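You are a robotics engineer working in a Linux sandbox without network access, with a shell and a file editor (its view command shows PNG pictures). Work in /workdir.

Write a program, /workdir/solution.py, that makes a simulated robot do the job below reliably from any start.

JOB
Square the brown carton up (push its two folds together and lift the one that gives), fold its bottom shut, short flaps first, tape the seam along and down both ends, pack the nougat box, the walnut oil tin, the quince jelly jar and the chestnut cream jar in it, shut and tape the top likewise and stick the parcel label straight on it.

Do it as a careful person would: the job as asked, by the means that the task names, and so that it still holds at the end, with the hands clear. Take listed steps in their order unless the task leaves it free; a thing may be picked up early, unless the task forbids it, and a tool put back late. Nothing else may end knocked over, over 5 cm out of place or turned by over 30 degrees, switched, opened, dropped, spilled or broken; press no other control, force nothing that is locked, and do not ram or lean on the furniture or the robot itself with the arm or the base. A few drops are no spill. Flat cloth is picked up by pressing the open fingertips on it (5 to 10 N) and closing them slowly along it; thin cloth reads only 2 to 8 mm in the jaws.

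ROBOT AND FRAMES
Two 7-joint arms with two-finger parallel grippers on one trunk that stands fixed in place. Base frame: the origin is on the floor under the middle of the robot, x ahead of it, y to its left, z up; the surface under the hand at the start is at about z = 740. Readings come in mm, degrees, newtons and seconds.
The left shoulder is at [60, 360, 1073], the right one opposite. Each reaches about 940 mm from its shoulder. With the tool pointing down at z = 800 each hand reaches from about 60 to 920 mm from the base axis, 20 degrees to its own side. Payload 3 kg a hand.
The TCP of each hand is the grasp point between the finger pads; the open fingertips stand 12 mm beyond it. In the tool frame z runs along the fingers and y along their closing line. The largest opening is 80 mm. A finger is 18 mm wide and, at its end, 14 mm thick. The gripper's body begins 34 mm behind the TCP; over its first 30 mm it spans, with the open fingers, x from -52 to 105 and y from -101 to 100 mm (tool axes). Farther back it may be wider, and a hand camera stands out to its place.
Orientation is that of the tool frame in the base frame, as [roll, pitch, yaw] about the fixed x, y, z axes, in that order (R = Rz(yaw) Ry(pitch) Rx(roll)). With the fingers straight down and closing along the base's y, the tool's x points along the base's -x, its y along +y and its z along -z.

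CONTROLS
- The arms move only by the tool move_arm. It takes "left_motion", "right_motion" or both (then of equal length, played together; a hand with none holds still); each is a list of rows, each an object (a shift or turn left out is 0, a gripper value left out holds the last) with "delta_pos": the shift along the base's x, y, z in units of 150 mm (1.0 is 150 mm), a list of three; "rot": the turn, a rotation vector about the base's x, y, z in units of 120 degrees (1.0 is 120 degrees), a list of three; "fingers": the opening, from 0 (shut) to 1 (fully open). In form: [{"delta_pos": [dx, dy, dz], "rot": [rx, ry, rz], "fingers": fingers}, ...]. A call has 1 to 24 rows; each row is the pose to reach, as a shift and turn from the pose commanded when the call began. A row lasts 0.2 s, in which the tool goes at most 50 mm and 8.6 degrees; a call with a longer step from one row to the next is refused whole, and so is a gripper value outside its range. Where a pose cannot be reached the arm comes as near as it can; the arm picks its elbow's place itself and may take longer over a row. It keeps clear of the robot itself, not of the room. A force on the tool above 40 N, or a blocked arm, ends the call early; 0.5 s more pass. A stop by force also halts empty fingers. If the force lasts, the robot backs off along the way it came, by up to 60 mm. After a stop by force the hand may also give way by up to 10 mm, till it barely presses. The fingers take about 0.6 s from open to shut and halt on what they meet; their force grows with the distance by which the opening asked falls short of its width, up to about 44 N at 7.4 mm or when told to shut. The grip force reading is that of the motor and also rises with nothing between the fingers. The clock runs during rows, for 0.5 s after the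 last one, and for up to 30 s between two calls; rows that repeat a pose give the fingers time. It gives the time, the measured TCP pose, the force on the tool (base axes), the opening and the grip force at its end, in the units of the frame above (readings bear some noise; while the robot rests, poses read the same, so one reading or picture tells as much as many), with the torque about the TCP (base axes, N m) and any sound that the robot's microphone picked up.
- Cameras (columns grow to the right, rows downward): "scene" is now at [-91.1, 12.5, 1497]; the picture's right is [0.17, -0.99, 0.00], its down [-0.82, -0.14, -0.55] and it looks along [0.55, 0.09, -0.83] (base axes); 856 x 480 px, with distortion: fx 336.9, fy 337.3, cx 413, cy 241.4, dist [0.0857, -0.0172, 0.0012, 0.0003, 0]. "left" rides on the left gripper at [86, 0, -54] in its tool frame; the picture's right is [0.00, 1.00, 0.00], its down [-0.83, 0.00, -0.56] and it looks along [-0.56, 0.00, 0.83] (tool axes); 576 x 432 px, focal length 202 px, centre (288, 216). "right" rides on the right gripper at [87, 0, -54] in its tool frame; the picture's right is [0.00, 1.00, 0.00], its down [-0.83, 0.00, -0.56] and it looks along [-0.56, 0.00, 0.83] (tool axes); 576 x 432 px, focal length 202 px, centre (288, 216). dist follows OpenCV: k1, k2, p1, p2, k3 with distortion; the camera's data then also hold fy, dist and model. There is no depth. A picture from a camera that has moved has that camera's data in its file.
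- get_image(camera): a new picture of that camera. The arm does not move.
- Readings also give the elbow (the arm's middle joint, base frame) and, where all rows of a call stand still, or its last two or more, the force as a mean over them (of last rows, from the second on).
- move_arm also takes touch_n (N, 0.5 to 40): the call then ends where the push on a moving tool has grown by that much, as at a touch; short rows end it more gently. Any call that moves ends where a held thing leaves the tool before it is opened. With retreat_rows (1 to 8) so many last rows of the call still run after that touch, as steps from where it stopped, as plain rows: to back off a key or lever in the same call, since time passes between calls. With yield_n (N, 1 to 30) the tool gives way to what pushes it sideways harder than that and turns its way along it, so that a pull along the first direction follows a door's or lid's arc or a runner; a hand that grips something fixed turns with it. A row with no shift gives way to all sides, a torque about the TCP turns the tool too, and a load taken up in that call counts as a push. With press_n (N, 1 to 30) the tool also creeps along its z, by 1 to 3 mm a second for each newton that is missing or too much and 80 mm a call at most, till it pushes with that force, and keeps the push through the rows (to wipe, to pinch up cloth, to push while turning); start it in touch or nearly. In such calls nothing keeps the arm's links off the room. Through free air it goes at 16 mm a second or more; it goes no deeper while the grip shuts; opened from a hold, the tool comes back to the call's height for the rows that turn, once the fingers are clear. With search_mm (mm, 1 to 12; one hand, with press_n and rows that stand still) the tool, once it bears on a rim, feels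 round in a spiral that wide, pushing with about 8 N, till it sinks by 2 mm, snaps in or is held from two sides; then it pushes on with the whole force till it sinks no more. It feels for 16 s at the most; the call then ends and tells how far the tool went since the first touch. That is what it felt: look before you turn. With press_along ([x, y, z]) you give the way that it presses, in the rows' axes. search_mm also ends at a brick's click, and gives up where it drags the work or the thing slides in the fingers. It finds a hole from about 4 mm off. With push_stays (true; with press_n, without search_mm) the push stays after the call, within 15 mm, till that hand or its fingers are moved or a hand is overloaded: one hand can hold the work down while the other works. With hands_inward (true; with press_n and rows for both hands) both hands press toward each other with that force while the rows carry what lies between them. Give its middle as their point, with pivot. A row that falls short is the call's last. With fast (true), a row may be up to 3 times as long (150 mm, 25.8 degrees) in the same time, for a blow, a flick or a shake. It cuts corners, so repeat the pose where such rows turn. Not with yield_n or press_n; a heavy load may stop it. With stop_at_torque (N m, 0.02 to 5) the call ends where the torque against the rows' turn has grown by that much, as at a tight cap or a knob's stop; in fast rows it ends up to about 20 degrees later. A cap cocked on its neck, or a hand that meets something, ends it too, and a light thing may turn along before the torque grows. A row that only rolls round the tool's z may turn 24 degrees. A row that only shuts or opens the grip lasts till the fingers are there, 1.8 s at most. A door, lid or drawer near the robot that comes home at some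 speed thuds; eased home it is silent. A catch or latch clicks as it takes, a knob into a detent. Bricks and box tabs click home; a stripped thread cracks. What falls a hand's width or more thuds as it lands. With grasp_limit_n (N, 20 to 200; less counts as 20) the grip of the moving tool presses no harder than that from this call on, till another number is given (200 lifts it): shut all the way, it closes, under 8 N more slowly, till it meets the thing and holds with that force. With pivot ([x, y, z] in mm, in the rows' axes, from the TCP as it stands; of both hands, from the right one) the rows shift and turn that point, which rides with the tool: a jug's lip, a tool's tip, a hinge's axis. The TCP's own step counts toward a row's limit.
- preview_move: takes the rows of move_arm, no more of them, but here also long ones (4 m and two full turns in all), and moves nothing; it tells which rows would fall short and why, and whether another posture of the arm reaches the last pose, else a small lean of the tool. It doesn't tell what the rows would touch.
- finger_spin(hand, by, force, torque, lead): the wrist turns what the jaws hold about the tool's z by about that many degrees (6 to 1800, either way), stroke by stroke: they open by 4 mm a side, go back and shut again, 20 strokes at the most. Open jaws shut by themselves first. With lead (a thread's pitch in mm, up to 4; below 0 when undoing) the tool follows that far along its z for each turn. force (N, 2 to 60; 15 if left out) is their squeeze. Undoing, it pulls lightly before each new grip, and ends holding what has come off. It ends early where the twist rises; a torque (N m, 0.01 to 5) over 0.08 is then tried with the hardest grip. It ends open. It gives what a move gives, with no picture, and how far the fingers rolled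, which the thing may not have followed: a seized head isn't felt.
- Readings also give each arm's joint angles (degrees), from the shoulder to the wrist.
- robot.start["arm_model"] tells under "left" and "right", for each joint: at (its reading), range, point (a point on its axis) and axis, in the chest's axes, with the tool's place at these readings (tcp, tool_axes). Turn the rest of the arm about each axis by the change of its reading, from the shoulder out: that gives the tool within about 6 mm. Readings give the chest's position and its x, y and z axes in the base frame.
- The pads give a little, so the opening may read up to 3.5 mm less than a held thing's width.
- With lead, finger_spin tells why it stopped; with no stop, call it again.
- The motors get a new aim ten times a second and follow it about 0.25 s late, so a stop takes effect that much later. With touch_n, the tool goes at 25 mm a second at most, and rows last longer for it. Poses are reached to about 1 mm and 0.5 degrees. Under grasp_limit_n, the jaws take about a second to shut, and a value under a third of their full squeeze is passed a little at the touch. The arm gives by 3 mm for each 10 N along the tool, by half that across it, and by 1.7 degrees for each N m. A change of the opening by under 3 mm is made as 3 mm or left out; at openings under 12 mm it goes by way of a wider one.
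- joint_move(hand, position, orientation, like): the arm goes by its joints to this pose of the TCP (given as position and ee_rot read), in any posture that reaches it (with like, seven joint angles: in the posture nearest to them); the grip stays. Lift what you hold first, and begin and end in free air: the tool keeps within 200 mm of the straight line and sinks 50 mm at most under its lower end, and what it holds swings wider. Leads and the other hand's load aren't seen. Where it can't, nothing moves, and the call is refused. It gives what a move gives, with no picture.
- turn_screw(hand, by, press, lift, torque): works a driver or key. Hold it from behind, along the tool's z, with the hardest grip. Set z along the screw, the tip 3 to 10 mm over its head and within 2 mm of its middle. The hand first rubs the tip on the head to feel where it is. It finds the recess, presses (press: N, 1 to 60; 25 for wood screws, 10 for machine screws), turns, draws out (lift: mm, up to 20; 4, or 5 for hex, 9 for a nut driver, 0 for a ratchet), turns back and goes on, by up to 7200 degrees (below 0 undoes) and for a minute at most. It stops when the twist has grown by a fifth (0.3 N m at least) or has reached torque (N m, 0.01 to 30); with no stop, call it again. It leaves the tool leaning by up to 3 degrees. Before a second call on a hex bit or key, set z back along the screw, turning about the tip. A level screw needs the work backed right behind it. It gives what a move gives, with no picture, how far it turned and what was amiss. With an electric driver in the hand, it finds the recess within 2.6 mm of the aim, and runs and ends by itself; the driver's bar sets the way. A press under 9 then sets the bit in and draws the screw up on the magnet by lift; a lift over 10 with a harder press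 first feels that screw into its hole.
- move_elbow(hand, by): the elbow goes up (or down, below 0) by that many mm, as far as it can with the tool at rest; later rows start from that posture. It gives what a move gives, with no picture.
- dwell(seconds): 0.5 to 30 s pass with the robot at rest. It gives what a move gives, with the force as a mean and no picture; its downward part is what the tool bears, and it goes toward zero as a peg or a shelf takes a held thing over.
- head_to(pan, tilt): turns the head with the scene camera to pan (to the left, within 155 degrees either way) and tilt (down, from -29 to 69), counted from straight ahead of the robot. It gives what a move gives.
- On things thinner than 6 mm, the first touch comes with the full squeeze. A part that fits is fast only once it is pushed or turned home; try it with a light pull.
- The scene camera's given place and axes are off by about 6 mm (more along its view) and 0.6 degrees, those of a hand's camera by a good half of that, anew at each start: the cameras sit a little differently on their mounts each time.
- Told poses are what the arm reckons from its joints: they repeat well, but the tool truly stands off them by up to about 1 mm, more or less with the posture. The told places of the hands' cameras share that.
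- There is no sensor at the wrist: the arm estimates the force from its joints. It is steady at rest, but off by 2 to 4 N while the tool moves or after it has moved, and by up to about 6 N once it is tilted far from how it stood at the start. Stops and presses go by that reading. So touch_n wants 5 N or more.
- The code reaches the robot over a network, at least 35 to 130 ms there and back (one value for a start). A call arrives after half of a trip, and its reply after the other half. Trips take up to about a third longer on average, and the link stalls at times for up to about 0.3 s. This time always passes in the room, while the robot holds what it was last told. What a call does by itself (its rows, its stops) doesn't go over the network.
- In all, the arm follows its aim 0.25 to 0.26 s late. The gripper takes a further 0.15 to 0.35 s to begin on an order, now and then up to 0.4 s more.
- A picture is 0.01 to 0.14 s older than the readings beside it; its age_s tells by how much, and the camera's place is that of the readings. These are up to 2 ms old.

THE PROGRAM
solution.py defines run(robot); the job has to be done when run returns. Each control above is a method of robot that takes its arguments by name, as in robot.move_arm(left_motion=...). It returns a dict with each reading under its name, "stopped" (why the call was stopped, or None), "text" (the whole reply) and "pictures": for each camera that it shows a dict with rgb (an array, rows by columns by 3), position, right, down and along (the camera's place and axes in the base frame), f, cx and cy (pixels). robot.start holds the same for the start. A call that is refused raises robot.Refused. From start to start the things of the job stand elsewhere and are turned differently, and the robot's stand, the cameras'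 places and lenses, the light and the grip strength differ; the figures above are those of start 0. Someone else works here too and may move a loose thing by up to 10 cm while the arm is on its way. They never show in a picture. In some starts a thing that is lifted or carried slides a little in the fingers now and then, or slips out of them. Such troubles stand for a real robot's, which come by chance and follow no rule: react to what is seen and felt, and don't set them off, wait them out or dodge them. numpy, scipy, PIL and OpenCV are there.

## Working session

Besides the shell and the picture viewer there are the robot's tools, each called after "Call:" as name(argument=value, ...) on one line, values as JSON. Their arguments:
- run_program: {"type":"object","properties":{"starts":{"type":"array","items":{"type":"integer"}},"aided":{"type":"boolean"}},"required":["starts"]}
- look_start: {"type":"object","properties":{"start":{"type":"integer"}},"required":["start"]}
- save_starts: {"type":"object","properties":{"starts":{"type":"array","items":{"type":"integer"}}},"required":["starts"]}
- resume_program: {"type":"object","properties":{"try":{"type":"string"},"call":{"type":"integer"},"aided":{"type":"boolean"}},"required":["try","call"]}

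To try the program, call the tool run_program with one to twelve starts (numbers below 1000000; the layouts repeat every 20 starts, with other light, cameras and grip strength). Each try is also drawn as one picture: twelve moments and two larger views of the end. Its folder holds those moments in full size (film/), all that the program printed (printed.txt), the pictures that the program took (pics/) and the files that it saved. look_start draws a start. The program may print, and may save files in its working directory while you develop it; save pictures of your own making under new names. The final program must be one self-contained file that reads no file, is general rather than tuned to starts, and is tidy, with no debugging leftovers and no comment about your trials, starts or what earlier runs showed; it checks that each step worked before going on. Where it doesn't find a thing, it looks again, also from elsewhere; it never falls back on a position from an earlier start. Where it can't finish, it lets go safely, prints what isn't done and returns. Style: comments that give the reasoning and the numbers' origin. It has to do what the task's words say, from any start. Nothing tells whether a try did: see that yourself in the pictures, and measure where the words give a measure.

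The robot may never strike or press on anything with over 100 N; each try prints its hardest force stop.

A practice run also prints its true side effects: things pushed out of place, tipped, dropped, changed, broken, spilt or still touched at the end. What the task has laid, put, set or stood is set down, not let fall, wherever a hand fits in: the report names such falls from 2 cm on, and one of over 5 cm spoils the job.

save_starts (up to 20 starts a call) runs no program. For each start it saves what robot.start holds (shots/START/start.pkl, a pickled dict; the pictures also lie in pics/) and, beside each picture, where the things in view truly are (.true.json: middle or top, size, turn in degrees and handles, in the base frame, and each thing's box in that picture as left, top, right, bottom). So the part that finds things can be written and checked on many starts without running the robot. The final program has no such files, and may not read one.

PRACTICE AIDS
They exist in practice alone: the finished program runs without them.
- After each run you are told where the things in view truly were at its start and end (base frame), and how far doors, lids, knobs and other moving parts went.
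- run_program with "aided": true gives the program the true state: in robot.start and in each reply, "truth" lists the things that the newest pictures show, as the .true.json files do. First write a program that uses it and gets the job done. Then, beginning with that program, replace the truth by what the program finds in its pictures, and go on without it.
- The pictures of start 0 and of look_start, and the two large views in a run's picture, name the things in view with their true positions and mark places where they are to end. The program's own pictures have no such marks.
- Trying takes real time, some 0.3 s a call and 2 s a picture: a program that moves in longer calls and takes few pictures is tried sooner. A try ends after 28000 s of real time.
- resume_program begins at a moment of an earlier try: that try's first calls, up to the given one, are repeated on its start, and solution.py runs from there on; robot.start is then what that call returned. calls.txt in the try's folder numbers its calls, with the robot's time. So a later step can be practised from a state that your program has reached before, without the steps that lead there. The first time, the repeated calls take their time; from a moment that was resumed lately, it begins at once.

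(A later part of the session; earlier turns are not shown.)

View /workdir/v/a.png

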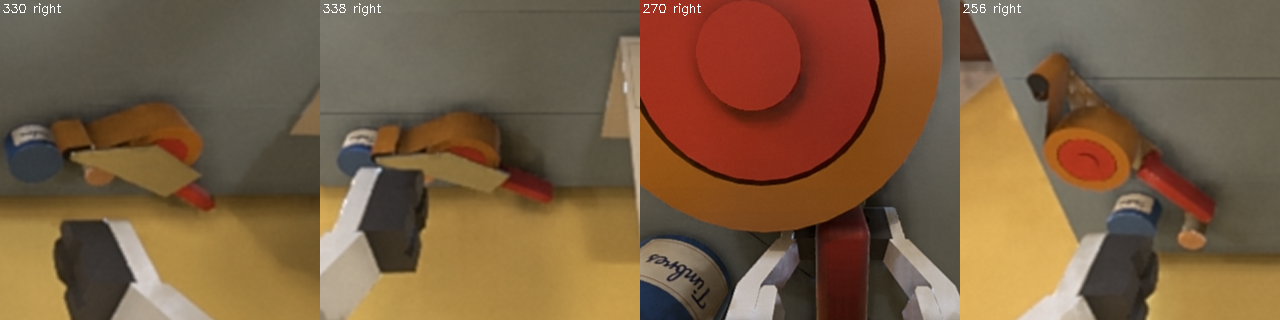

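```bash
cd /workdir && wc src/*.py && cat src/a_motion.py
```

```text
  457  2710 21794 src/a_motion.py
  218  1442 11728 src/b_sight.py
  284  2048 16604 src/c_things.py
  852  5784 48613 src/d_job.py
 1811 11984 98739 total
import re
from collections import namedtuple
from contextlib import suppress
from itertools import islice, product

import cv2
import numpy as np
from scipy.spatial.transform import Rotation

X, Y, Z = np.eye(3)
HANDS = ('left', 'right')
TABLE = 740.0                    # height of the table top
CLEAR = 1130.0                   # a hand travels at this height: over the open carton (995) and the leaflet (1005)


class Trouble(Exception):
    """A step did not go as planned."""


class Cramped(Trouble):
    """A step was not begun, for want of room or reach."""


# ---------------------------------------------------------------------------------------------------- geometry
# A pose is a pair (position in mm, rotation matrix) in the base frame.

def vec(*values):
    return np.array(values, float)


def unit(v):
    return np.asarray(v, float) / np.linalg.norm(v)


def turn(axis, degrees):
    return Rotation.from_rotvec(unit(axis) * np.radians(degrees)).as_matrix()


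def sind(degrees):
    return np.sin(np.radians(degrees))


def cosd(degrees):
    return np.cos(np.radians(degrees))


def frame(z, x):
    """The rotation with this z axis whose x axis is as near to x as can be."""
    z = unit(z)
    x = unit(x - z * (x @ z))
    return np.column_stack([x, np.cross(z, x), z])


def leaning(camera, towards=X, degrees=0):
    """Fingers down with the camera on the given side, then the wrist tipped towards a direction."""
    return turn(np.cross(Z, towards), degrees) @ frame(-Z, camera)


def place(point, R, spot=(0, 0, 12)):
    """The pose that puts a spot of the hand (tool axes; by default the fingertips' end) on a point."""
    return point - R @ vec(*spot), R


def compose(outer, inner):
    return outer[0] + outer[1] @ inner[0], outer[1] @ inner[1]


def inverse(pose):
    return -pose[1].T @ pose[0], pose[1].T


def shifted(pose, by):
    return pose[0] + by, pose[1]


def at_height(pose, z):
    return vec(*pose[0][:2], z), pose[1]


def between(a, b, share):
    twist = Rotation.from_matrix(b[1] @ a[1].T).as_rotvec()
    return a[0] + share * (b[0] - a[0]), Rotation.from_rotvec(share * twist).as_matrix() @ a[1]


def subdivide(starts, ways, step, swing):
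    """Cuts the hands' ways (equally long lists of poses) into rows of at most step mm and swing degrees."""
    rows, last = {hand: [] for hand in ways}, dict(starts)
    for poses in zip(*ways.values()):
        count = 1
        for hand, pose in zip(ways, poses):
            angle = np.degrees(Rotation.from_matrix(pose[1] @ last[hand][1].T).magnitude())
            count = max(count, np.linalg.norm(pose[0] - last[hand][0]) / step, angle / swing)
        count = int(np.ceil(count))
        for hand, pose in zip(ways, poses):
            rows[hand] += [between(last[hand], pose, k / count) for k in range(1, count + 1)]
            last[hand] = pose
    return rows


def heading(degrees):
    return vec(cosd(degrees), sind(degrees), 0)


def bearing(v):
    return np.degrees(np.arctan2(v[1], v[0]))


def wrap(degrees, period=360):
    return (degrees + period / 2) % period - period / 2


def distance(a, b):
    return np.linalg.norm(a - b)


def level(point, z=TABLE):
    return vec(point[0], point[1], z)


class Block:
    """A box, given by its middle, its axes (columns) and its size along them."""

    def __init__(self, centre, size, axes=np.eye(3)):
        self.centre, self.axes, self.half = vec(*centre), axes, vec(*size) / 2
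        self.foot, self.yaw = None, 0

    def put(self, foot, yaw):
        """This box, given in a thing's own axes, with that thing standing on the table."""
        block = Block(turn(Z, yaw) @ self.centre + level(foot), 2 * self.half, turn(Z, yaw) @ self.axes)
        block.foot, block.yaw = level(foot), yaw
        return block

    def distance(self, points):
        over = np.abs((points - self.centre) @ self.axes) - self.half
        return np.linalg.norm(np.maximum(over, 0), axis=-1) + np.minimum(over.max(-1), 0)

    def points(self, spacing=np.inf):
        """A grid of points that fills the box; by default its corners."""
        steps = [np.linspace(-h, h, int(2 * h / spacing) + 2) for h in self.half]
        return np.stack(np.meshgrid(*steps, indexing='ij'), -1).reshape(-1, 3) @ self.axes.T + self.centre


def hand_points(opening, spacing=12):
    """The hand's shape in tool axes: fingers, body, the block at its back, the camera and its stalk."""
    parts = [((0, side * (opening / 2 + 7), -11), (18, 14, 46)) for side in (-1, 1)]
    parts += [((0, 0, -70), (40, 202, 72)), ((-36, 0, -63), (32, 60, 36)), ((88, 0, -63), (34, 44, 26)),
              ((45, 0, -75), (50, 20, 20))]
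    return np.vstack([Block(centre, size).points(spacing) for centre, size in parts])


def tip(R, opening=0, towards=-Z):
    """The spot at the fingers' end (18 by 14 mm each) that sticks out most in a direction."""
    d = R.T @ towards
    return vec(9, 14 + opening / 2, 0) * np.sign(d) * (np.abs(d) > 0.05) + Z * 12


# ------------------------------------------------------------------------------------------------------ motion

class Arm:
    """Kinematics of one arm, for many postures at once."""

    # Balls along the links, as (joint whose point starts the link, joint that ends it, radius); 7 is the TCP.
    LINKS = ((0, 2, 70), (3, 4, 62), (4, 6, 55), (6, 7, 45))

    def __init__(self, start, hand, things):
        model, chest = start['arm_model'][hand], vec(*start['chest position'])
        self.at, self.limits = np.radians(model['at']), np.radians(model['range'])
        self.points, self.tcp = np.array(model['point']) + chest, np.array(model['tcp']) + chest
        self.axes = np.array([unit(axis) for axis in model['axis']])
        self.tool, self.things = np.array(model['tool_axes']).T, things
        self.crosses = [np.cross(np.eye(3), axis) for axis in self.axes]
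        self.refused = []                                   # postures from which the robot would not go on

    def forward(self, q):
        """Joint points followed by the TCP, joint axes and tool rotation for each posture."""
        R, t = np.tile(np.eye(3), (len(q), 1, 1)), np.zeros((len(q), 3))
        points, axes = [], []
        for point, axis, K, angle in zip(self.points, self.axes, self.crosses, (q - self.at).T[..., None, None]):
            points.append(R @ point + t)
            axes.append(R @ axis)
            R = R @ (np.eye(3) + np.sin(angle) * K + (1 - np.cos(angle)) * (K @ K))
            t = points[-1] - R @ point
        return np.stack(points + [R @ self.tcp + t], 1), np.stack(axes, 1), R @ self.tool

    @staticmethod
    def jacobian(points, axes):
        """Each joint's effect on the tool, with 300 mm counted as one radian."""
        return np.concatenate([np.cross(axes, points[:, 7:] - points[:, :7]) / 300, axes], 2)

    def solve(self, q, pose, rounds):
        """Least joint motion to a pose, which is how the arm itself follows rows. Gives the miss in mm too."""
        for _ in range(rounds + 1):
            points, axes, tool = self.forward(q)
            twist = Rotation.from_matrix(pose[1] @ tool.transpose(0, 2, 1)).as_rotvec()
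            error = np.c_[(pose[0] - points[:, 7]) / 300, twist]
            J = self.jacobian(points, axes)
            step = (J @ np.linalg.solve(J.transpose(0, 2, 1) @ J + 1e-4 * np.eye(6), error[..., None]))[..., 0]
            step *= np.minimum(1, 0.4 / (np.abs(step).max(1, keepdims=True) + 1e-9))
            q = np.clip(q + step, *self.limits.T)
        return q, 300 * np.linalg.norm(error, axis=1)

    def balls(self, q):
        """Centres and radii of balls that cover the links and the hand's body."""
        points, _, tool = self.forward(q)
        centres = [points[:, a] + s * (points[:, b] - points[:, a]) * (0.65 if b == 7 else 1)
                   for a, b, _ in self.LINKS for s in (0, 0.25, 0.5, 0.75, 1)]
        centres += [points[:, 7] + tool @ vec(0, y, -65) for y in (-70, -35, 35, 70)]
        return np.stack(centres, 1), np.r_[np.repeat([r for _, _, r in self.LINKS], 5), [34] * 4]

    def obstacle(self, q):
        """The arm in these postures, as the other arm's obstacle."""
        centres, radii = self.balls(q)
        return [(balls, radii) for balls in centres]

    def ease(self, q, other):
        """How comfortable postures are: in degrees from the nearest joint limit, and in room (3 mm count as one)."""
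        margin = np.degrees(np.minimum(q - self.limits[:, 0], self.limits[:, 1] - q))
        lean, roll, elbow = np.degrees(q[:, 1:4].T)         # the elbow stays on top; at 27 degrees it is stretched
        margin[:, 1:4] = np.minimum(margin[:, 1:4] + (0, 0, 3), np.c_[lean + 80, 115 - np.abs(roll), (elbow - 33) / 2])
        margin = np.column_stack([margin] + [np.degrees(np.abs(q - bad).max(1)) - 8 for bad in self.refused])
        agility = np.linalg.svd(self.jacobian(*self.forward(q)[:2]), compute_uv=False)[:, -1]      # 0 where singular
        centres, radii = self.balls(q)
        base = self.points[0]
        column = np.linalg.norm(centres[:, 8:] - np.minimum(base, base + Z * (centres[:, 8:, 2:] - base[2])), axis=2)
        room = [(column - radii[8:] - 75).min(1),                       # the arm's own base
                (centres[:, :9, 2] - radii[:9]).min(1) - 900,           # elbow and forearm stay high
                (centres[:, 9:16, 2] - radii[9:16]).min(1) - TABLE - 20]
        room += [(thing.distance(centres[:, :14]) - radii[:14]).min(1) for thing in self.things.values()]
        if other is not None:                               # hand against hand is settled by each step's design
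            gaps = np.linalg.norm(centres[:, :, None] - other[0], axis=3) - radii[:, None] - other[1]
            room += [gaps[:, :16].min((1, 2)), gaps[:, :, :16].min((1, 2))]
        return np.minimum(margin.min(1), 120 * agility - 4), np.min(room, 0) / 3

    def follow(self, q, rows, others):
        """The least ease (in joints, in room) of each start posture along the rows, and the postures on the way."""
        joints, room, trail = np.full(len(q), np.inf), np.full(len(q), np.inf), []
        for pose, other in zip(rows, others):
            before = q
            q, miss = self.solve(q, pose, 2)
            jump = np.degrees(np.abs(q - before).max(1))    # large near a singular posture
            margin, gap = self.ease(q, other)
            joints, room = np.minimum.reduce([joints, margin, 40 - 20 * miss, 55 - jump]), np.minimum(room, gap)
            trail.append(q)
        return joints, room, np.stack(trail, 1)

    def postures(self, pose, now):
        """Many different postures that reach a pose."""
        seeds = np.random.default_rng(0).uniform(*self.limits.T, (200, 7))
        seeds[:, :3] *= (0.6, 0.7, 0.7)                     # the arm stays turned to the front, elbow on top
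        q, miss = self.solve(np.vstack([now, seeds]), pose, 25)
        q = q[(miss < 0.5) & (np.abs(q[:, 2]) < 1.9)]
        return q[np.unique(np.round(q / 0.2), axis=0, return_index=True)[1]]

    def within(self, pose, reach=740):
        """The pose, drawn in so that the wrist (207 mm behind the TCP) is no farther than that from the shoulder."""
        out = pose[0] - 207 * pose[1][:, 2] - self.points[0]
        excess = np.linalg.norm(out[:2]) - np.sqrt(reach ** 2 - out[2] ** 2)
        return shifted(pose, -unit(level(out, 0)) * max(0, excess))

    def hover(self, pose):
        """The pose at travelling height over a pose."""
        return self.within(at_height(pose, max(CLEAR, pose[0][2])))


class Rig:
    """Both arms, moved by absolute poses."""

    def __init__(self, robot):
        self.robot, self.reply = robot, robot.start
        self.things = {}                                    # name: Block, for all that stands on the table
        self.arms = {hand: Arm(robot.start, hand, self.things) for hand in HANDS}
        self.aim = {hand: self.pose(hand) for hand in HANDS}          # rows count from the commanded pose
        self.sounds = []

    def pose(self, hand):
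        angles = self.reply[hand + '_ee_rot']
        return vec(*self.reply[hand + '_position']), Rotation.from_euler('xyz', angles, degrees=True).as_matrix()

    def force(self, hand):
        return vec(*self.reply[hand + '_ft_force'])

    def width(self, hand):
        return self.reply[hand + '_gripper_width']

    def squeeze(self, hand):
        return self.reply[hand + '_grasp_force']

    def joints(self, hand):
        return np.radians([self.reply[hand + '_joint angles']])

    def call(self, control, **arguments):
        """Calls a control that moves; gives the reason why it ended early, if it did."""
        self.reply = getattr(self.robot, control)(**arguments)
        lines = self.reply['text'].split('\n')
        self.sounds += [word for line in lines if line.startswith('heard:') for word in re.findall(r'\w+', line)[1:]]
        return self.reply['stopped'] or next((line for line in lines if 'out of reach' in line), None)

    def move(self, step=45, swing=8, fingers=None, **ways):
        """Moves one or both hands through poses (left=, right=: a pose or a list) at step mm per 0.2 s."""
        rows = subdivide(self.aim, {hand: way if isinstance(way, list) else [way] for hand, way in ways.items()},
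                         step, swing)
        opening = {} if fingers is None else {'fingers': fingers / 80}
        for first in range(0, len(next(iter(rows.values()))), 24):
            stop = self.call('move_arm', **{hand + '_motion': [
                {'delta_pos': list((p - self.aim[hand][0]) / 150),
                 'rot': list(Rotation.from_matrix(R @ self.aim[hand][1].T).as_rotvec(degrees=True) / 120), **opening}
                for p, R in poses[first:first + 24]] for hand, poses in rows.items()})
            for hand, poses in rows.items():
                self.aim[hand] = self.pose(hand) if stop else poses[first:first + 24][-1]
                if stop and f'{hand} hand out of reach' in stop:
                    self.arms[hand].refused.append(self.joints(hand))
            if stop:
                raise Trouble(stop)

    def slide(self, hand, by, step=45):
        self.move(step, **{hand: shifted(self.aim[hand], by)})

    def grip(self, hand, opening, newtons=200):
        self.call('move_arm', grasp_limit_n=newtons, **{hand + '_motion': [{'fingers': opening / 80}]})
        return self.width(hand)

    def feel(self, hand, direction, newtons, farthest, stride=1.5):
        """Creeps on until the push has grown by so much; gives the way gone, or None if nothing was met.

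        The force reading is only steady at rest, so the hand stops after each stride.
        """
        self.slide(hand, direction * stride)
        rest = self.force(hand)
        for gone in np.arange(2 * stride, farthest + 0.1, stride):
            self.slide(hand, direction * stride)
            if (rest - self.force(hand)) @ direction >= newtons:
                return gone
        return None

    def room(self, way, shape, but=None, also=()):
        """The least distance between a shape (points in tool axes) on a way and the things on the table."""
        points = np.vstack([shape @ R.T + p for p, R in subdivide({0: way[0]}, {0: way}, 20, 10)[0]])
        blocks = [thing for name, thing in self.things.items() if name != but] + list(also)
        return min((block.distance(points).min() for block in blocks), default=np.inf)

    def rise(self, *hands):
        """Up to the travelling height: straight up at first; higher up the wrist may turn away from its limits."""
        for hand in hands:
            arm, low = self.arms[hand], self.aim[hand]
            if low[0][2] < CLEAR - 5:
                free, R = arm.within(at_height(low, max(low[0][2], 940)), 790), low[1]
                ends = [R, frame(-Z, R[:, 0] + 1e-3 * X), turn(Z, 25) @ R, turn(Z, -25) @ R]
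                ways = [subdivide(self.aim, {hand: [free, arm.hover((low[0], end))]}, 45, 8)[hand] for end in ends]
                self.move(**{hand: max(ways, key=lambda way: min(
                    6, arm.follow(self.joints(hand), way, [None] * len(way))[0][0]))})

    def plan(self, hand, rows, others, loaded=False):
        """Ways to begin these rows, best first, as (ease, rows that lead there or None, postures on the way)."""
        arm, now = self.arms[hand], self.joints(hand)
        q = arm.postures(rows[0], now)
        leads = [None] * len(q)
        up = arm.hover(self.aim[hand])
        middle = between(up, rows[0], 0.5)
        for via in (middle, (middle[0], turn(Z, 180) @ middle[1])):       # the wrist may turn either way round
            lead = subdivide(self.aim, {hand: [up, via, rows[0]]}, 60, 12)[hand]
            joints, room, trail = arm.follow(now, lead, [others[0]] * len(lead))
            if min(joints[0], room[0]) > 0:
                q, leads = np.vstack([q, trail[:, -1]]), leads + [[via, rows[0]]]
        if not len(q):
            return []
        joints, room, trail = arm.follow(q, rows, others)
        ease = np.minimum(joints, room)
        awkward = np.abs(q[:, 2]) + np.abs(q[:, 4]) / 2      # the elbow or wrist is turned out to the side
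        by_rows = np.array([lead is not None for lead in leads])          # gentler on a load than a joint move
        score = (np.minimum(joints, 20) + np.minimum(room, 12) - 4 * awkward - np.abs(q - now).sum(1) / 2
                 + by_rows * (12 if loaded else 1))
        return [(ease[k], leads[k], trail[k]) for k in np.argsort(-score) if ease[k] > 0]

    def rows_for(self, ways):
        """The ways from the travelling height on, cut into rows for planning."""
        ways = {hand: [self.arms[hand].hover(way[0])] + way for hand, way in ways.items()}
        return subdivide({hand: way[0] for hand, way in ways.items()}, ways, 60, 12)

    def standing_by(self, hand, count):
        """The other arm as it stands, as an obstacle for so many rows."""
        partner = HANDS[hand == 'left']
        return self.arms[partner].obstacle(self.joints(partner)) * count

    def choices(self, rows, loaded=False):
        """Each hand's plans for its rows, best first. Of two, the right arm chooses one that suits the left too."""
        hand = max(rows)
        plans = self.plan(hand, rows[hand], self.standing_by(hand, len(rows[hand])), loaded)
        if len(rows) == 1 or not plans:
            return {hand: plans}
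        pairs = []
        for plan in plans[:8]:
            left = self.plan('left', rows['left'], self.arms['right'].obstacle(plan[2]))
            pairs.append((min(plan[0], left[0][0] if left else 0), [plan], left))
            if pairs[-1][0] > 5:
                break
        _, right, left = max(pairs, key=lambda pair: pair[0])
        return {'right': right + plans, 'left': left}

    def ease(self, **ways):
        """How well the hands can follow these ways; 0 if they can't."""
        return min(plans[0][0] if plans else 0 for plans in self.choices(self.rows_for(ways)).values())

    def prepare(self, fingers=None, loaded=False, but=None, **ways):
        """Brings the hands over the start of their ways, in postures from which the whole ways can be followed.

        They must keep clear of all things but the one named.
        """
        self.rise(*ways)
        rows = self.rows_for(ways)
        choices = self.choices(rows, loaded)
        for hand, plans in choices.items():
            note('  plan', hand, *[(round(e), lead is not None, np.degrees(t[0]).round()) for e, lead, t in plans[:1]])
            if not plans:
                raise Cramped(f'the {hand} arm has no posture for this step')
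            if self.room(rows[hand], hand_points(self.width(hand) if fingers is None else fingers), but) < 0:
                raise Cramped(f'something is in the way of the {hand} hand')
        for hand, plans in choices.items():
            self.bring(hand, rows[hand][0], plans, loaded)
            if fingers is not None and abs(self.width(hand) - fingers) > 1:
                self.grip(hand, fingers)

    def bring(self, hand, pose, plans, loaded):
        """Takes a hand to a pose by the first of these plans that the robot accepts."""
        for _, lead, trail in plans[:4] + [plan for plan in plans if plan[1]]:
            if lead:
                return self.move(step=25 if loaded else 45, **{hand: lead})
            if self.swing_to(hand, pose, trail[0]):
                return None
        arm = self.arms[hand]                               # from the posture of rest the joints find their way
        self.swing_to(hand, PARKED[hand], arm.solve(arm.at[None], PARKED[hand], 25)[0][0])
        if not any(self.swing_to(hand, pose, trail[0]) for _, _, trail in plans[:6]):
            raise Trouble(f'the {hand} arm finds no way to this step')

    def swing_to(self, hand, pose, q):
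        """By the joints to a posture; False if the robot knows no way there."""
        angles = Rotation.from_matrix(pose[1]).as_euler('xyz', degrees=True)
        try:
            stop = self.call('joint_move', hand=hand, position=list(pose[0]), orientation=list(angles),
                             like=list(np.degrees(q)))
        except self.robot.Refused as why:
            note('  refused', str(why)[:150])
            return False
        self.aim[hand] = self.pose(hand) if stop else pose
        if stop:
            raise Trouble(stop)
        return True

    def park(self, *hands):
        """Out of the way of the other arm and of the head's view."""
        self.rise(*hands)
        for hand in hands:
            if np.linalg.norm(self.aim[hand][0] - PARKED[hand][0]) > 5:
                self.prepare(**{hand: [PARKED[hand]]})


PARKED = {'left': (vec(390, 560, CLEAR), leaning(-X)), 'right': (vec(390, -620, CLEAR), leaning(-X))}
```

```bash
cd /workdir && cat src/b_sight.py
```

```text
# ------------------------------------------------------------------------------------------------------- sight
# A thing is found by its outline: its shape is a list of convex parts (arrays of corners), its colour a box in
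# (log red/green, log blue/green, log green), counted from the table's colour so that light and cast drop out.
# The last number says how far from the box a colour still counts in part.

ANY = (-9, 9)
COLOURS = {
    'table': [((-0.08, 0.06), (-0.08, 0.1), (-0.45, 0.3), 0.2)],
    'card': [((0.25, 0.45), (-0.65, -0.3), ANY, 0.36), ((0.4, 0.62), (-1.4, -0.6), ANY, 0.36)],     # bare or taped
    'red': [((0.9, 2.5), (-0.6, 0.2), ANY, 0.7)],
    'red lid': [((0.9, 2.5), (-0.6, 0.2), (-1.1, 9), 0.7), ((0.3, 0.9), (-0.12, 0.2), (-0.3, 9), 0.2)],  # or glare
    'yellow': [((0.12, 0.32), (-1.1, -0.55), (-0.1, 9), 0.4)],
    'green': [((-0.9, -0.18), (-1.3, -0.35), ANY, 0.35)],
    'paper': [((0.0, 0.2), (-0.25, 0.0), (0.4, 9), 0.35)],
    'dark': [((-0.15, 0.12), (-0.15, 0.25), (-9, -0.65), 0.4)],
}


def turned_away(pixels):
    """A part with four corners is a single face: it shows only from the side on which they run anticlockwise."""
    return len(pixels) == 4 and cv2.contourArea(np.float32(pixels), oriented=True) > 0


class View:
    """A picture, freed of distortion, with its camera."""

    def __init__(self, name, picture, told, error):
        self.name, self.told, self.error = name, told, error
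        self.focal, self.centre = vec(picture['f'], picture.get('fy', picture['f'])), vec(picture['cx'], picture['cy'])
        rgb = np.asarray(picture['rgb'], np.float32)
        if 'dist' in picture:
            lens = np.array([[self.focal[0], 0, self.centre[0]], [0, self.focal[1], self.centre[1]], [0, 0, 1]])
            rgb = cv2.undistort(rgb, lens, vec(*picture['dist']))
        self.clear = (rgb.max(2) > 0).astype(np.float32)
        logs = np.log(cv2.GaussianBlur(rgb, (0, 0), 0.7) + 4)
        self.tones = np.dstack([logs[..., 0] - logs[..., 1], logs[..., 2] - logs[..., 1], logs[..., 1]])
        self.rgb, self.masks = rgb, {}

    def camera(self, error=None):
        """The camera's place and axes, corrected by a shift (mm) and a turn (degrees) in its own axes."""
        error, (position, axes) = self.error if error is None else error, self.told
        return position + axes @ error[:3], axes @ Rotation.from_rotvec(error[3:], degrees=True).as_matrix()

    def project(self, points, error=None):
        position, axes = self.camera(error)
        seen = (points - position) @ axes
        return seen[..., :2] / np.maximum(seen[..., 2:], 10) * self.focal + self.centre - 0.5

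    def hide(self, parts):
        """Marks what lies behind these parts of the robot as unknown."""
        position, axes = self.camera()
        for part in parts:
            if ((part - position) @ axes[:, 2]).min() > 20:
                cv2.fillConvexPoly(self.clear, cv2.convexHull(np.int32(self.project(part))), 0)

    def sample(self, image, pixels):
        return cv2.remap(image, pixels.astype(np.float32), None, cv2.INTER_LINEAR)

    def table_tone(self):
        """The table is the coolest colour in the stretch that it covers wherever it stands."""
        pixels = self.project(Plan(vec(700, -100, TABLE), (200, 550), 10).points)
        tones = self.sample(self.tones, pixels)[self.sample(self.clear, pixels) > 0.99]
        tones = tones[tones[:, 2] > np.median(tones[:, 2]) - 0.4]
        warmth = tones[:, 0] - tones[:, 1]
        return np.median(tones[warmth < np.percentile(warmth, 40)], 0)

    def mask(self, colour):
        """How well each pixel fits a colour, from 0 to 1."""
        if colour not in self.masks:
            fits = []
            for *box, soft in COLOURS[colour]:
                low, high = np.float32(box).T
                off = np.linalg.norm(self.tones - np.clip(self.tones, low, high), axis=2)
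                fits.append(np.clip(1 - off / soft, 0, 1))
            self.masks[colour] = np.max(fits, 0)
        return self.masks[colour]

    def edges(self, colour, pixels, parts, reach):
        """Where the picture has a colour's edge near the outline of projected parts.

        Gives the outline's points as mixes of the parts' corners, their outward normals, and how many pixels
        out the edge lies (nan where there is none).
        """
        firsts = np.cumsum([0] + [len(part) for part in parts])
        filled, mixes, normals = np.zeros(self.clear.shape, np.uint8), [], []
        for first, last in zip(firsts, firsts[1:]):
            if turned_away(pixels[first:last]):
                continue
            hull = first + cv2.convexHull(np.float32(pixels[first:last]), returnPoints=False)[:, 0]
            cv2.fillConvexPoly(filled, np.int32(np.round(pixels[hull] * 8)), 1, shift=3)
            for a, b in zip(hull, np.roll(hull, -1)):
                side = pixels[b] - pixels[a]
                count = min(int(np.linalg.norm(side) / 3 + 0.7), 60)
                for share in (np.arange(count) + 0.5) / max(count, 1):
                    mixes.append(np.zeros(len(pixels)))
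                    mixes[-1][[a, b]] = 1 - share, share
                    normals.append(unit([side[1], -side[0]]))
        mixes, normals = np.reshape(mixes, (-1, len(pixels))), np.reshape(normals, (-1, 2))
        steps = np.arange(-reach - 2, reach + 2.1, 0.5)
        lines = (mixes @ pixels)[:, None] + normals[:, None] * steps[:, None]
        if not len(lines):
            return mixes, normals, np.zeros(0)
        outer = self.sample(filled, lines)[:, (steps >= 1.5) & (steps <= 3)].max(1) == 0
        use = outer & (self.sample(self.clear, lines).min(1) > 0.99)
        profiles = self.sample(self.mask(colour), lines)[use]
        drop = profiles[:, :-8] - profiles[:, 8:]           # over 2 pixels to either side
        slope = np.maximum(profiles[:, 3:-5] - profiles[:, 5:-3], 0)
        best = np.argmax((drop + slope) * (1 - 0.4 * np.abs(steps[4:-4]) / reach), 1)
        weights = slope ** 2 * (np.abs(np.arange(drop.shape[1]) - best[:, None]) <= 4)
        offsets = weights @ steps[4:-4] / (weights.sum(1) + 1e-9)
        return mixes[use], normals[use], np.where(drop[np.arange(len(best)), best] > 0.35, offsets, np.nan)

    def agreement(self, colour, parts):
        """How many more pixels of this colour than of others the parts cover; doubtful ones count against."""
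        filled = np.zeros(self.clear.shape, np.uint8)
        for part in parts:
            cv2.fillConvexPoly(filled, cv2.convexHull(np.int32(np.round(self.project(part) * 8))), 1, shift=3)
        return ((2 * self.mask(colour) - 1.2) * self.clear)[filled > 0].sum()


class Plan:
    """A level grid round a point, on which pictures are laid out as seen from above."""

    def __init__(self, centre, reach, cell):
        xs, ys = (np.arange(-(r // cell), r // cell + 1) * cell for r in reach)
        self.points = centre + np.stack(np.meshgrid(xs, ys, [0], indexing='ij'), -1)[:, :, 0]
        self.centre, self.cell = centre, cell

    def of(self, view, colour):
        """Where a camera sees that colour, and where it can tell at all."""
        pixels = view.project(self.points)
        clear = view.sample(view.clear, pixels)
        return view.sample(view.mask(colour), pixels) * clear, clear

    def shadow(self, view, parts):
        """The cells that parts cover as a camera sees them."""
        eye, cells = view.camera()[0], np.zeros(self.points.shape[:2], np.uint8)
        for part in parts:
            flat = eye + (part - eye) * ((self.centre[2] - eye[2]) / np.minimum(part[:, 2:] - eye[2], -20))
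            corners = (flat - self.points[0, 0])[:, 1::-1] / self.cell
            if not turned_away(corners):
                cv2.fillConvexPoly(cells, cv2.convexHull(np.int32(np.round(corners * 8))), 1, shift=3)
        return cells


def put(parts, foot, yaw):
    """Parts given in a thing's own axes, with that thing standing at a place."""
    return [part @ turn(Z, yaw).T + level(foot) for part in parts]


def box(xs, ys, zs):
    return np.stack(np.meshgrid(xs, ys, zs, indexing='ij'), -1).reshape(-1, 3).astype(float)


def drum(x, y, radius, zs):
    return np.array([vec(x, y, z) + radius * heading(a) for z in zs for a in range(0, 360, 15)])


def search(views, shape, around, reach, yaws, allowed=None):
    """The place and yaw near a point at which a shape ({colour: parts}) fits best, and how well (up to 1).

    The shape's outline is slid over the plan view: inside it the colour counts for, just outside against.
    """
    corners = np.vstack([part for parts in shape.values() for part in parts])
    size = np.linalg.norm(corners[:, :2], axis=1).max()
    cell, height = np.clip(size / 30, 2, 5), corners[:, 2].mean()
    span = cell * ((size + np.ptp(corners[:, 2]) + 25) // cell)
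    reach = cell * (np.broadcast_to(reach, 2) // cell)
    small, large, spots = (Plan(level(around, TABLE + height), r, cell) for r in
                           ((span + 0.1,) * 2, reach + span + 0.1, reach + 0.1))
    plans = {(view, colour): large.of(view, colour) for view in views for colour in shape}
    veto = 0 if allowed is None else 9 * ~allowed(spots.points)
    best = (-np.inf, None, None)
    for yaw in yaws:
        score = seen = 0
        for (view, colour), (plan, clear) in plans.items():
            inside = small.shadow(view, put(shape[colour], around, yaw))
            rim = cv2.dilate(inside, np.ones((9, 9), np.uint8)) - inside
            weights = np.float32(inside / max(inside.sum(), 1) - rim / max(rim.sum(), 1))
            score += cv2.matchTemplate(plan, weights, cv2.TM_CCORR)
            seen += cv2.matchTemplate(clear, np.abs(weights), cv2.TM_CCORR)
        score = score / np.maximum(seen / 2, len(shape)) - veto
        if score.max() > best[0]:
            best = score.max(), level(spots.points[np.unravel_index(score.argmax(), score.shape)]), yaw
    return best[1], best[2], best[0]


def adjust(views, shape_of, start, doubt, errors_of=None, reaches=(8, 5, 3, 3)):
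    """Draws a shape's outline onto the edges in the pictures by adjusting the numbers that it depends on.

    doubt says how far each number may be off. Gives the numbers and the share of the outline that was found.
    """
    def pixels_of(numbers):
        shape = shape_of(numbers)
        return shape, {(view, colour): view.project(np.vstack(parts), errors_of and errors_of(numbers, view))
                       for view in views for colour, parts in shape.items()}

    start, doubt = vec(*start), vec(*doubt)
    numbers, found = start.copy(), 0
    for reach in reaches:
        shape, pixels = pixels_of(numbers)
        nudged = [pixels_of(numbers + nudge)[1] for nudge in np.diag(doubt * 0.01)]
        slopes, offsets = [], []
        for key, corners in pixels.items():
            mixes, normals, offset = key[0].edges(key[1], corners, shape[key[1]], reach)
            slopes.append(np.array([((mixes @ (n[key] - corners)) * normals).sum(1) * 100 for n in nudged]).T)
            offsets.append(offset)
        slopes, offsets = np.vstack(slopes), np.concatenate(offsets)
        seen, change = ~np.isnan(offsets), np.zeros(len(start))
        slopes, offsets, drift = slopes[seen], offsets[seen], (numbers - start) / doubt
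        for scale in reach * vec(1, 0.5, 0.3, 0.2, 0.2):    # stray edges count less and less
            weighted = slopes.T / (1 + ((offsets - slopes @ change) / scale) ** 2) ** 2
            change = np.linalg.solve(weighted @ slopes + np.eye(len(start)), weighted @ offsets - drift)
        numbers += change * doubt
        found = np.sum(np.abs(offsets - slopes @ change) < 1.2) / max(len(seen), 12)
    return numbers, found
```

```bash
cd /workdir && cat src/c_things.py
```

```text
# ------------------------------------------------------------------------------------------------------ things
# Sizes are in mm, as measured on the things themselves. Heights count from the table.

CARD, FLAP = 3.5, 75.5           # the card's thickness and a flap's length
HALF_LONG, HALF_SHORT = 110, 75  # half the carton's inside
SIDES = ('front', 'right', 'back', 'left')                  # the walls as the robot sees them; front and back are long


class Carton:
    """The carton as last seen: u runs along its seam to the right, v across it away from the robot.

    It lies on a long wall, its upper flaps towards the robot, or stands on its lower flaps, open or shut. skew is
    the angle between its walls (2 when flat); flaps are the upper flaps' angles, from 0 (upright) inward.
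    """

    def __init__(self, foot, yaw, lying, shut_below=False, shut_above=False, skew=90, flaps=(0, 0, 0, 0)):
        self.foot, self.yaw, self.lying, self.skew = level(foot), yaw, lying, skew
        self.shut_below, self.shut_above, self.flaps = shut_below, shut_above, vec(*[90] * 4 if shut_above else flaps)
        self.u, self.v = heading(yaw), heading(yaw + 90)
        self.axes = np.column_stack([self.u, Z, -self.v] if lying else [self.u, self.v, Z])
        self.middle = self.foot + Z * (CARD + HALF_SHORT * sind(skew) if lying else 52.3 if shut_below else 126)
        self.top = self.middle + Z * (51 + CARD)            # the middle of the seam, once shut

    def but(self, **changes):
        names = ('foot', 'yaw', 'lying', 'shut_below', 'shut_above', 'skew', 'flaps')
        return Carton(**{**{name: getattr(self, name) for name in names}, **changes})

    def wall(self, side):
        """The middle of a wall's inner face, the way along it, its outward normal, half its length and height."""
        k, across = SIDES.index(side), self.axes @ heading(self.skew)
        sign = 1 if k < 2 else -1
        if k % 2:
            return (self.middle + sign * HALF_LONG * self.u, across, sign * np.cross(across, self.axes[:, 2]),
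                    HALF_SHORT, 47)                         # a short flap shuts under the long ones
        return self.middle - sign * HALF_SHORT * across, self.u, -sign * self.axes[:, 1], HALF_LONG, 51

    def flap(self, side):
        return self.flaps[SIDES.index(side)]

    def on_flap(self, side, angle, length=FLAP, depth=CARD):
        """A point on the middle line of an upper flap, so far from its hinge and outside its inner face."""
        middle, _, out, _, height = self.wall(side)
        return middle + self.axes[:, 2] * (height + length * cosd(angle) + depth * sind(angle)) + out * (
            depth * cosd(angle) - length * sind(angle))

    def block(self):
        """The box that it fills."""
        points = np.vstack(self.shape()['card'])
        return Block((points.max(0) + points.min(0)) / 2, np.ptp(points, axis=0)).put(self.foot, self.yaw)

    def parts(self):
        parts, up = [], self.axes[:, 2]
        for side, upper in zip(SIDES, self.flaps):
            middle, along, out, half, height = self.wall(side)
            parts.append(middle + box((-half, half), (0, CARD), (-height, height)) @ np.array([along, out, up]))
            for end, angle in ((up, upper), (-up, 90 * self.shut_below)):
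                axes = np.array([along, out * cosd(angle) + end * sind(angle), end * cosd(angle) - out * sind(angle)])
                parts.append(middle + end * height + box((CARD - half, half - CARD), (0, CARD), (0, FLAP)) @ axes)
        return parts

    def shape(self):
        """Its looks in its own axes."""
        return {'card': [part - Z * TABLE for part in self.but(foot=(0, 0), yaw=0).parts()]}


# A kind of thing: the box that it fills, the yaws that it may have, and its looks.
Kind = namedtuple('Kind', 'body yaws shape')
LEAFLET, FEEDER, GUN = 'leaflet', 'label feeder', 'tape gun'
GOODS = NOUGAT, TIN, QUINCE, CHESTNUT = 'nougat box', 'walnut oil tin', 'quince jelly jar', 'chestnut cream jar'
LABEL_END, LABEL_HEIGHT = -71, 75                           # the label's free end on the feeder
HUB = drum(37, 10, 36, (53, 54))                            # the tape gun's red hub
KINDS = {
    LEAFLET: Kind(Block((0, 33, 103), (422, 120, 305), turn(X, -31)), range(-120, -59, 3),
                  {'paper': [np.vstack([box((-211, 211), [-96], [3]), box((211, -211), [59], [265])])]}),
    FEEDER: Kind(Block((0, 0, 37.5), (120, 143, 75)), range(-135, -44, 5),
                 {'paper': [box((-30, 30), (LABEL_END, LABEL_END + 90), (LABEL_HEIGHT - 0.3, LABEL_HEIGHT))],
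                  'dark': [box((-60, 60), (-47, 71), (0, 74))]}),
    GUN: Kind(Block((0, 0, 29), (307, 125, 58)), range(-180, 180, 6),
              {'red': [box((-151, -22), (-28, -7), (12, 41)), HUB]}),
    NOUGAT: Kind(Block((0, 0, 17), (85, 45, 34)), range(0, 180, 6),
                 {'paper': [box((-42.5, 42.5), (-22.5, 22.5), (32, 34))]}),
    TIN: Kind(Block((0, 0, 33.5), (52, 36, 67)), range(0, 360, 12),      # its top and three sides: one has a label
              {'green': list(box((-25, 25), (-17, 17), (0, 56))[[[1, 5, 7, 3], [0, 1, 3, 2], [4, 6, 7, 5], [2, 3, 7, 6]]])}),
    QUINCE: Kind(Block((0, 0, 31), (48, 48, 62)), [0], {'red lid': [drum(0, 0, 22.7, (49, 62))]}),
    CHESTNUT: Kind(Block((0, 0, 31), (48, 48, 62)), [0], {'yellow': [drum(0, 0, 22, (50, 62))]}),
}
CAMERAS = ('scene',) + HANDS


def outline(shape, numbers):
    """A shape's first colour, which has the sharpest edges, for a thing at [x, y, yaw]."""
    colour = next(iter(shape))
    return {colour: put(shape[colour], numbers, numbers[2])}


def slipped(grip, numbers):
    """A grip on the gun (the hand's pose in the gun's axes) after a slide along it and up, and a swing."""
    return grip[0] + vec(numbers[0], 0, numbers[1]), turn(Y, numbers[2]) @ grip[1]


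def camera_of(picture):
    return vec(*picture['position']), np.column_stack([picture[axis] for axis in ('right', 'down', 'along')])


class Eyes:
    """Finds things and keeps the rig's list of them up to date."""

    def __init__(self, rig):
        self.rig, self.things, self.table, self.views = rig, rig.things, None, []
        self.errors, self.table_tones, self.mounts = {name: np.zeros(6) for name in CAMERAS}, {}, {}
        for hand in HANDS:                                  # so that a hand sees in the same frame as it moves
            (p, R), (position, axes) = rig.pose(hand), camera_of(rig.reply['pictures'][hand])
            self.mounts[hand] = R.T @ (position - p), R.T @ axes

    def view(self, name):
        rig = self.rig
        rig.call('dwell', seconds=0.5)                      # a picture is up to 0.14 s old: the arm must have settled
        picture = rig.robot.get_image(camera=name)['pictures'][name]
        told = camera_of(picture)
        if name in HANDS:
            p, R = rig.aim[name] = rig.pose(name)
            told = p + R @ self.mounts[name][0], R @ self.mounts[name][1]
        view = View(name, picture, told, self.errors[name])
        for hand in HANDS:
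            if hand == name:                                # the fingers begin at row 268, the body at row 365
                gap = max(0, int(0.85 * rig.width(hand)) - 8)
                view.clear[365:] = view.clear[268:, :288 - gap] = view.clear[268:, 288 + gap:] = 0
                continue
            centres, radii = rig.arms[hand].balls(rig.joints(hand))
            view.hide([centre + box(*[(-r, r)] * 3) * 0.9 for centre, r in zip(centres[0], radii)])
            view.hide([rig.arms[hand].points[0] + box((-90, 90), (-80, 80), (-330, 0))])
        if name not in self.table_tones:
            self.table_tones[name] = view.table_tone()
        view.tones -= np.float32(self.table_tones[name])
        return view

    def glance(self, hand, point, camera):
        """A view with the fingers down over a point and the camera on the given side; none if there is no way."""
        pose = self.rig.arms[hand].within((point, leaning(camera)), 770)
        if self.rig.room([at_height(pose, CLEAR), pose], hand_points(80)) < 15 or not self.rig.ease(**{hand: [pose]}):
            return []
        self.rig.prepare(fingers=80, **{hand: [pose]})
        self.rig.move(**{hand: pose})
        return [self.view(hand)]

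    def overview(self, point, spread=300):
        """Views from the head and from a hand on either side of a point."""
        self.rig.rise(*HANDS)
        for hand, side in (('right', -1), ('left', 1)):
            spot = vec(max(point[0] - 70, 400), point[1] + side * spread, CLEAR)
            self.rig.prepare(**{hand: [self.rig.arms[hand].within((spot, leaning(-X)))]})
        self.views = [self.view(name) for name in CAMERAS]
        return self.views

    def spot(self, name, views, near=None, reach=130, sure=0.3, also=()):
        """Looks for a thing in these views, near a place or all over the table; True if it is there."""
        kind = KINDS[name]
        others = [thing for other, thing in self.things.items() if other != name] + list(also)

        def allowed(points):
            feet = points * (1, 1, 0) + Z * (TABLE + 5)
            return (self.table.distance(feet) < 0) & np.all([thing.distance(feet) > 10 for thing in others], 0)

        if near is None:                                    # this is rough, as the outline changes across the table
            near = search(views, kind.shape, self.table.foot, self.table.half[:2], kind.yaws, allowed)[0]
        foot, yaw, score = search(views, kind.shape, near, reach, kind.yaws, allowed)
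        numbers, found = adjust(views, lambda n: outline(kind.shape, n), [*foot[:2], yaw], [10, 10, 6])
        note('  spot' if sure < 0.4 else '  check', name, numbers, round(score, 2), round(found, 2), *versus(self, name, numbers))
        if score < sure or found < sure - 0.1:
            return False
        self.things[name] = kind.body.put(numbers, numbers[2])
        return True

    def find(self, name, views):
        """Finds a thing in these views, else in others from all along the table."""
        if name in self.things and self.spot(name, views, self.things[name].foot) or self.spot(name, views):
            return self.things[name]
        for y in (150, -450, -150):
            if self.spot(name, self.overview(vec(self.table.foot[0] - 150, y), 200)):
                return self.things[name]
        raise Trouble(f'the {name} is nowhere to be seen')

    def fit_carton(self, views, guesses, reach, yaws):
        """The carton that explains the views best, starting from these guesses, and how much of it was found."""
        fits = [(search(views, guess.shape(), guess.foot, reach, guess.yaw + yaws), guess) for guess in guesses]
        (foot, yaw, score), carton = max(fits, key=lambda fit: fit[0][2])
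        carton, expected = carton.but(foot=foot, yaw=yaw), carton.flaps

        def carton_at(n):
            return carton.but(foot=n, yaw=n[2], skew=n[3], flaps=n[4:])

        def merit(k, angle):                                # a flap that hides in the outline stays as expected
            parts = carton.but(flaps=np.where(np.arange(4) == k, angle, carton.flaps)).parts()
            return sum(view.agreement('card', parts) for view in views) - 2.5 * abs(angle - expected[k])

        for flap_doubt in (2, 6):
            numbers, found = adjust(views, lambda n: {'card': carton_at(n).parts()},
                                    [*carton.foot[:2], carton.yaw, carton.skew, *carton.flaps],
                                    [10, 10, 4, 4] + [flap_doubt] * 4)
            carton = carton_at(numbers)
            for k in range(4 * (flap_doubt == 2 and not carton.lying and not carton.shut_above)):
                carton.flaps[k] = max([carton.flaps[k], *range(-90, 91, 6)], key=lambda angle: merit(k, angle))
        note('  carton', numbers, round(score, 2), round(found, 2), *versus(self, 'carton', carton))
        return carton, min(score, found)

    def carton(self, *guesses):
        """The carton as it stands now; the guesses say how it may stand."""
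        for spread, reach, swing in ((300, 130, 20), (220, 300, 44), (380, 300, 44)):
            views = self.overview(guesses[0].foot, spread)
            carton, quality = self.fit_carton(views, guesses, reach, np.arange(-swing, swing + 1, 4))
            if quality > 0.5:
                for name, thing in list(self.things.items()):     # someone may have moved them
                    self.spot(name, views, thing.foot, sure=0.42, also=[carton.block()])
                return carton
        raise Trouble('the carton does not look as it should')

    def gun_in_hand(self, grip):
        """How far the gun has slid (along it, up) and swung in the right hand's grip, from its hub's outline."""
        view, hand = self.view('right'), self.rig.aim['right']

        def hub(numbers):
            p, R = compose(hand, inverse(slipped(grip, numbers)))
            return {'red': [HUB @ R.T + p]}

        numbers, found = adjust([view], hub, [0, 0, 0], [4, 1, 6], reaches=(40, 24, 12, 6, 4))
        note('  hub', numbers, round(found, 2))
        if found < 0.3:
            raise Trouble('the tape gun does not sit in the hand as it should')
        return numbers

    @staticmethod
    def taped(views, start, end, across):
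        """True if tape shows along a line on the carton: it is much less blue than the card beside it."""
        points = np.linspace(start, end, 15)[:, None] + np.outer((-50, -9, 9, 50), across)
        seen = np.zeros(len(points), bool)
        for view in views:
            pixels = view.project(points)
            blue = view.sample(view.tones[..., 1], pixels)
            less = blue[:, [0, 3]].mean(1) - blue[:, 1:3].mean(1)
            seen |= (less > 0.18) & (view.sample(view.clear, pixels).min(1) > 0.99)
            note('    tape', view.name, np.round(np.percentile(less, [0, 20, 50, 100]) * 100), view.sample(view.clear, pixels).min(1).mean().round(1))
        return seen.mean() > 0.75

    def survey(self):
        """Finds everything and learns from that how the cameras sit on their mounts; gives the flat carton."""
        self.rig.park(*HANDS)
        self.rig.call('head_to', pan=-12, tilt=52)          # at the middle of the arms' common reach
        views = [self.view(name) for name in CAMERAS]
        middle = search(views, {'table': [box((-360, 360), (-700, 700), (-1, 0))]}, vec(700, -200), 300, [0])[0]
        self.table = Block((0, 0, 0), (720, 1400, 2000)).put(middle, 0)
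        guess = Carton(middle - X * 180, -90, lying=True, skew=2)
        flat, quality = self.fit_carton(views, [guess], 300, np.arange(-44, 45, 4))
        flat = flat if quality > 0.5 else self.carton(guess)
        for name in KINDS:
            self.find(name, views)
        # Views with the wrist turned three ways, far and near, tell a shift of a camera from a turn.
        marks = [FEEDER, NOUGAT, GUN]
        feeder, nougat, gun = (self.things[name].foot for name in marks)
        for hand, far, near in (('right', flat.foot, [gun]), ('left', (flat.foot + feeder) / 2, [feeder, nougat])):
            self.rig.park(HANDS[hand == 'left'])
            for camera in (-X, Y, -Y):
                views += self.glance(hand, level(far, 1000), camera)
            for point in near:
                views += self.glance(hand, level(point, 900), -X)
        shapes = [flat.but(skew=2, flaps=[0] * 4).shape()] + [KINDS[name].shape for name in marks]

        def scene(n):
            parts = {}
            for shape, numbers in zip(shapes, n[18:].reshape(-1, 3)):
                for colour, more in outline(shape, numbers).items():
                    parts[colour] = parts.get(colour, []) + more
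            return parts

        places = [(*thing.foot[:2], thing.yaw) for thing in [flat] + [self.things[name] for name in marks]]
        doubts = np.repeat([7, 0.6, 3.5, 0.35, 3.5, 0.35], 3)             # the mounts' stated errors
        numbers, found = adjust(views, scene, np.r_[np.zeros(18), np.ravel(places)], np.r_[doubts, [15, 15, 4] * 4],
                                lambda n, view: n[6 * CAMERAS.index(view.name):][:6], (14, 10, 6, 4, 3, 3))
        note('calibrated', numbers[:18], round(found, 2))
        for name, error in zip(CAMERAS, numbers[:18].reshape(3, 6)):
            self.errors[name][:] = error
        for name in KINDS:                                  # anew, as an arm may have hidden a good at first
            self.spot(name, views, None if name in GOODS else self.things[name].foot, 60)
        return Carton(numbers[18:], numbers[20], lying=True, skew=2)
```

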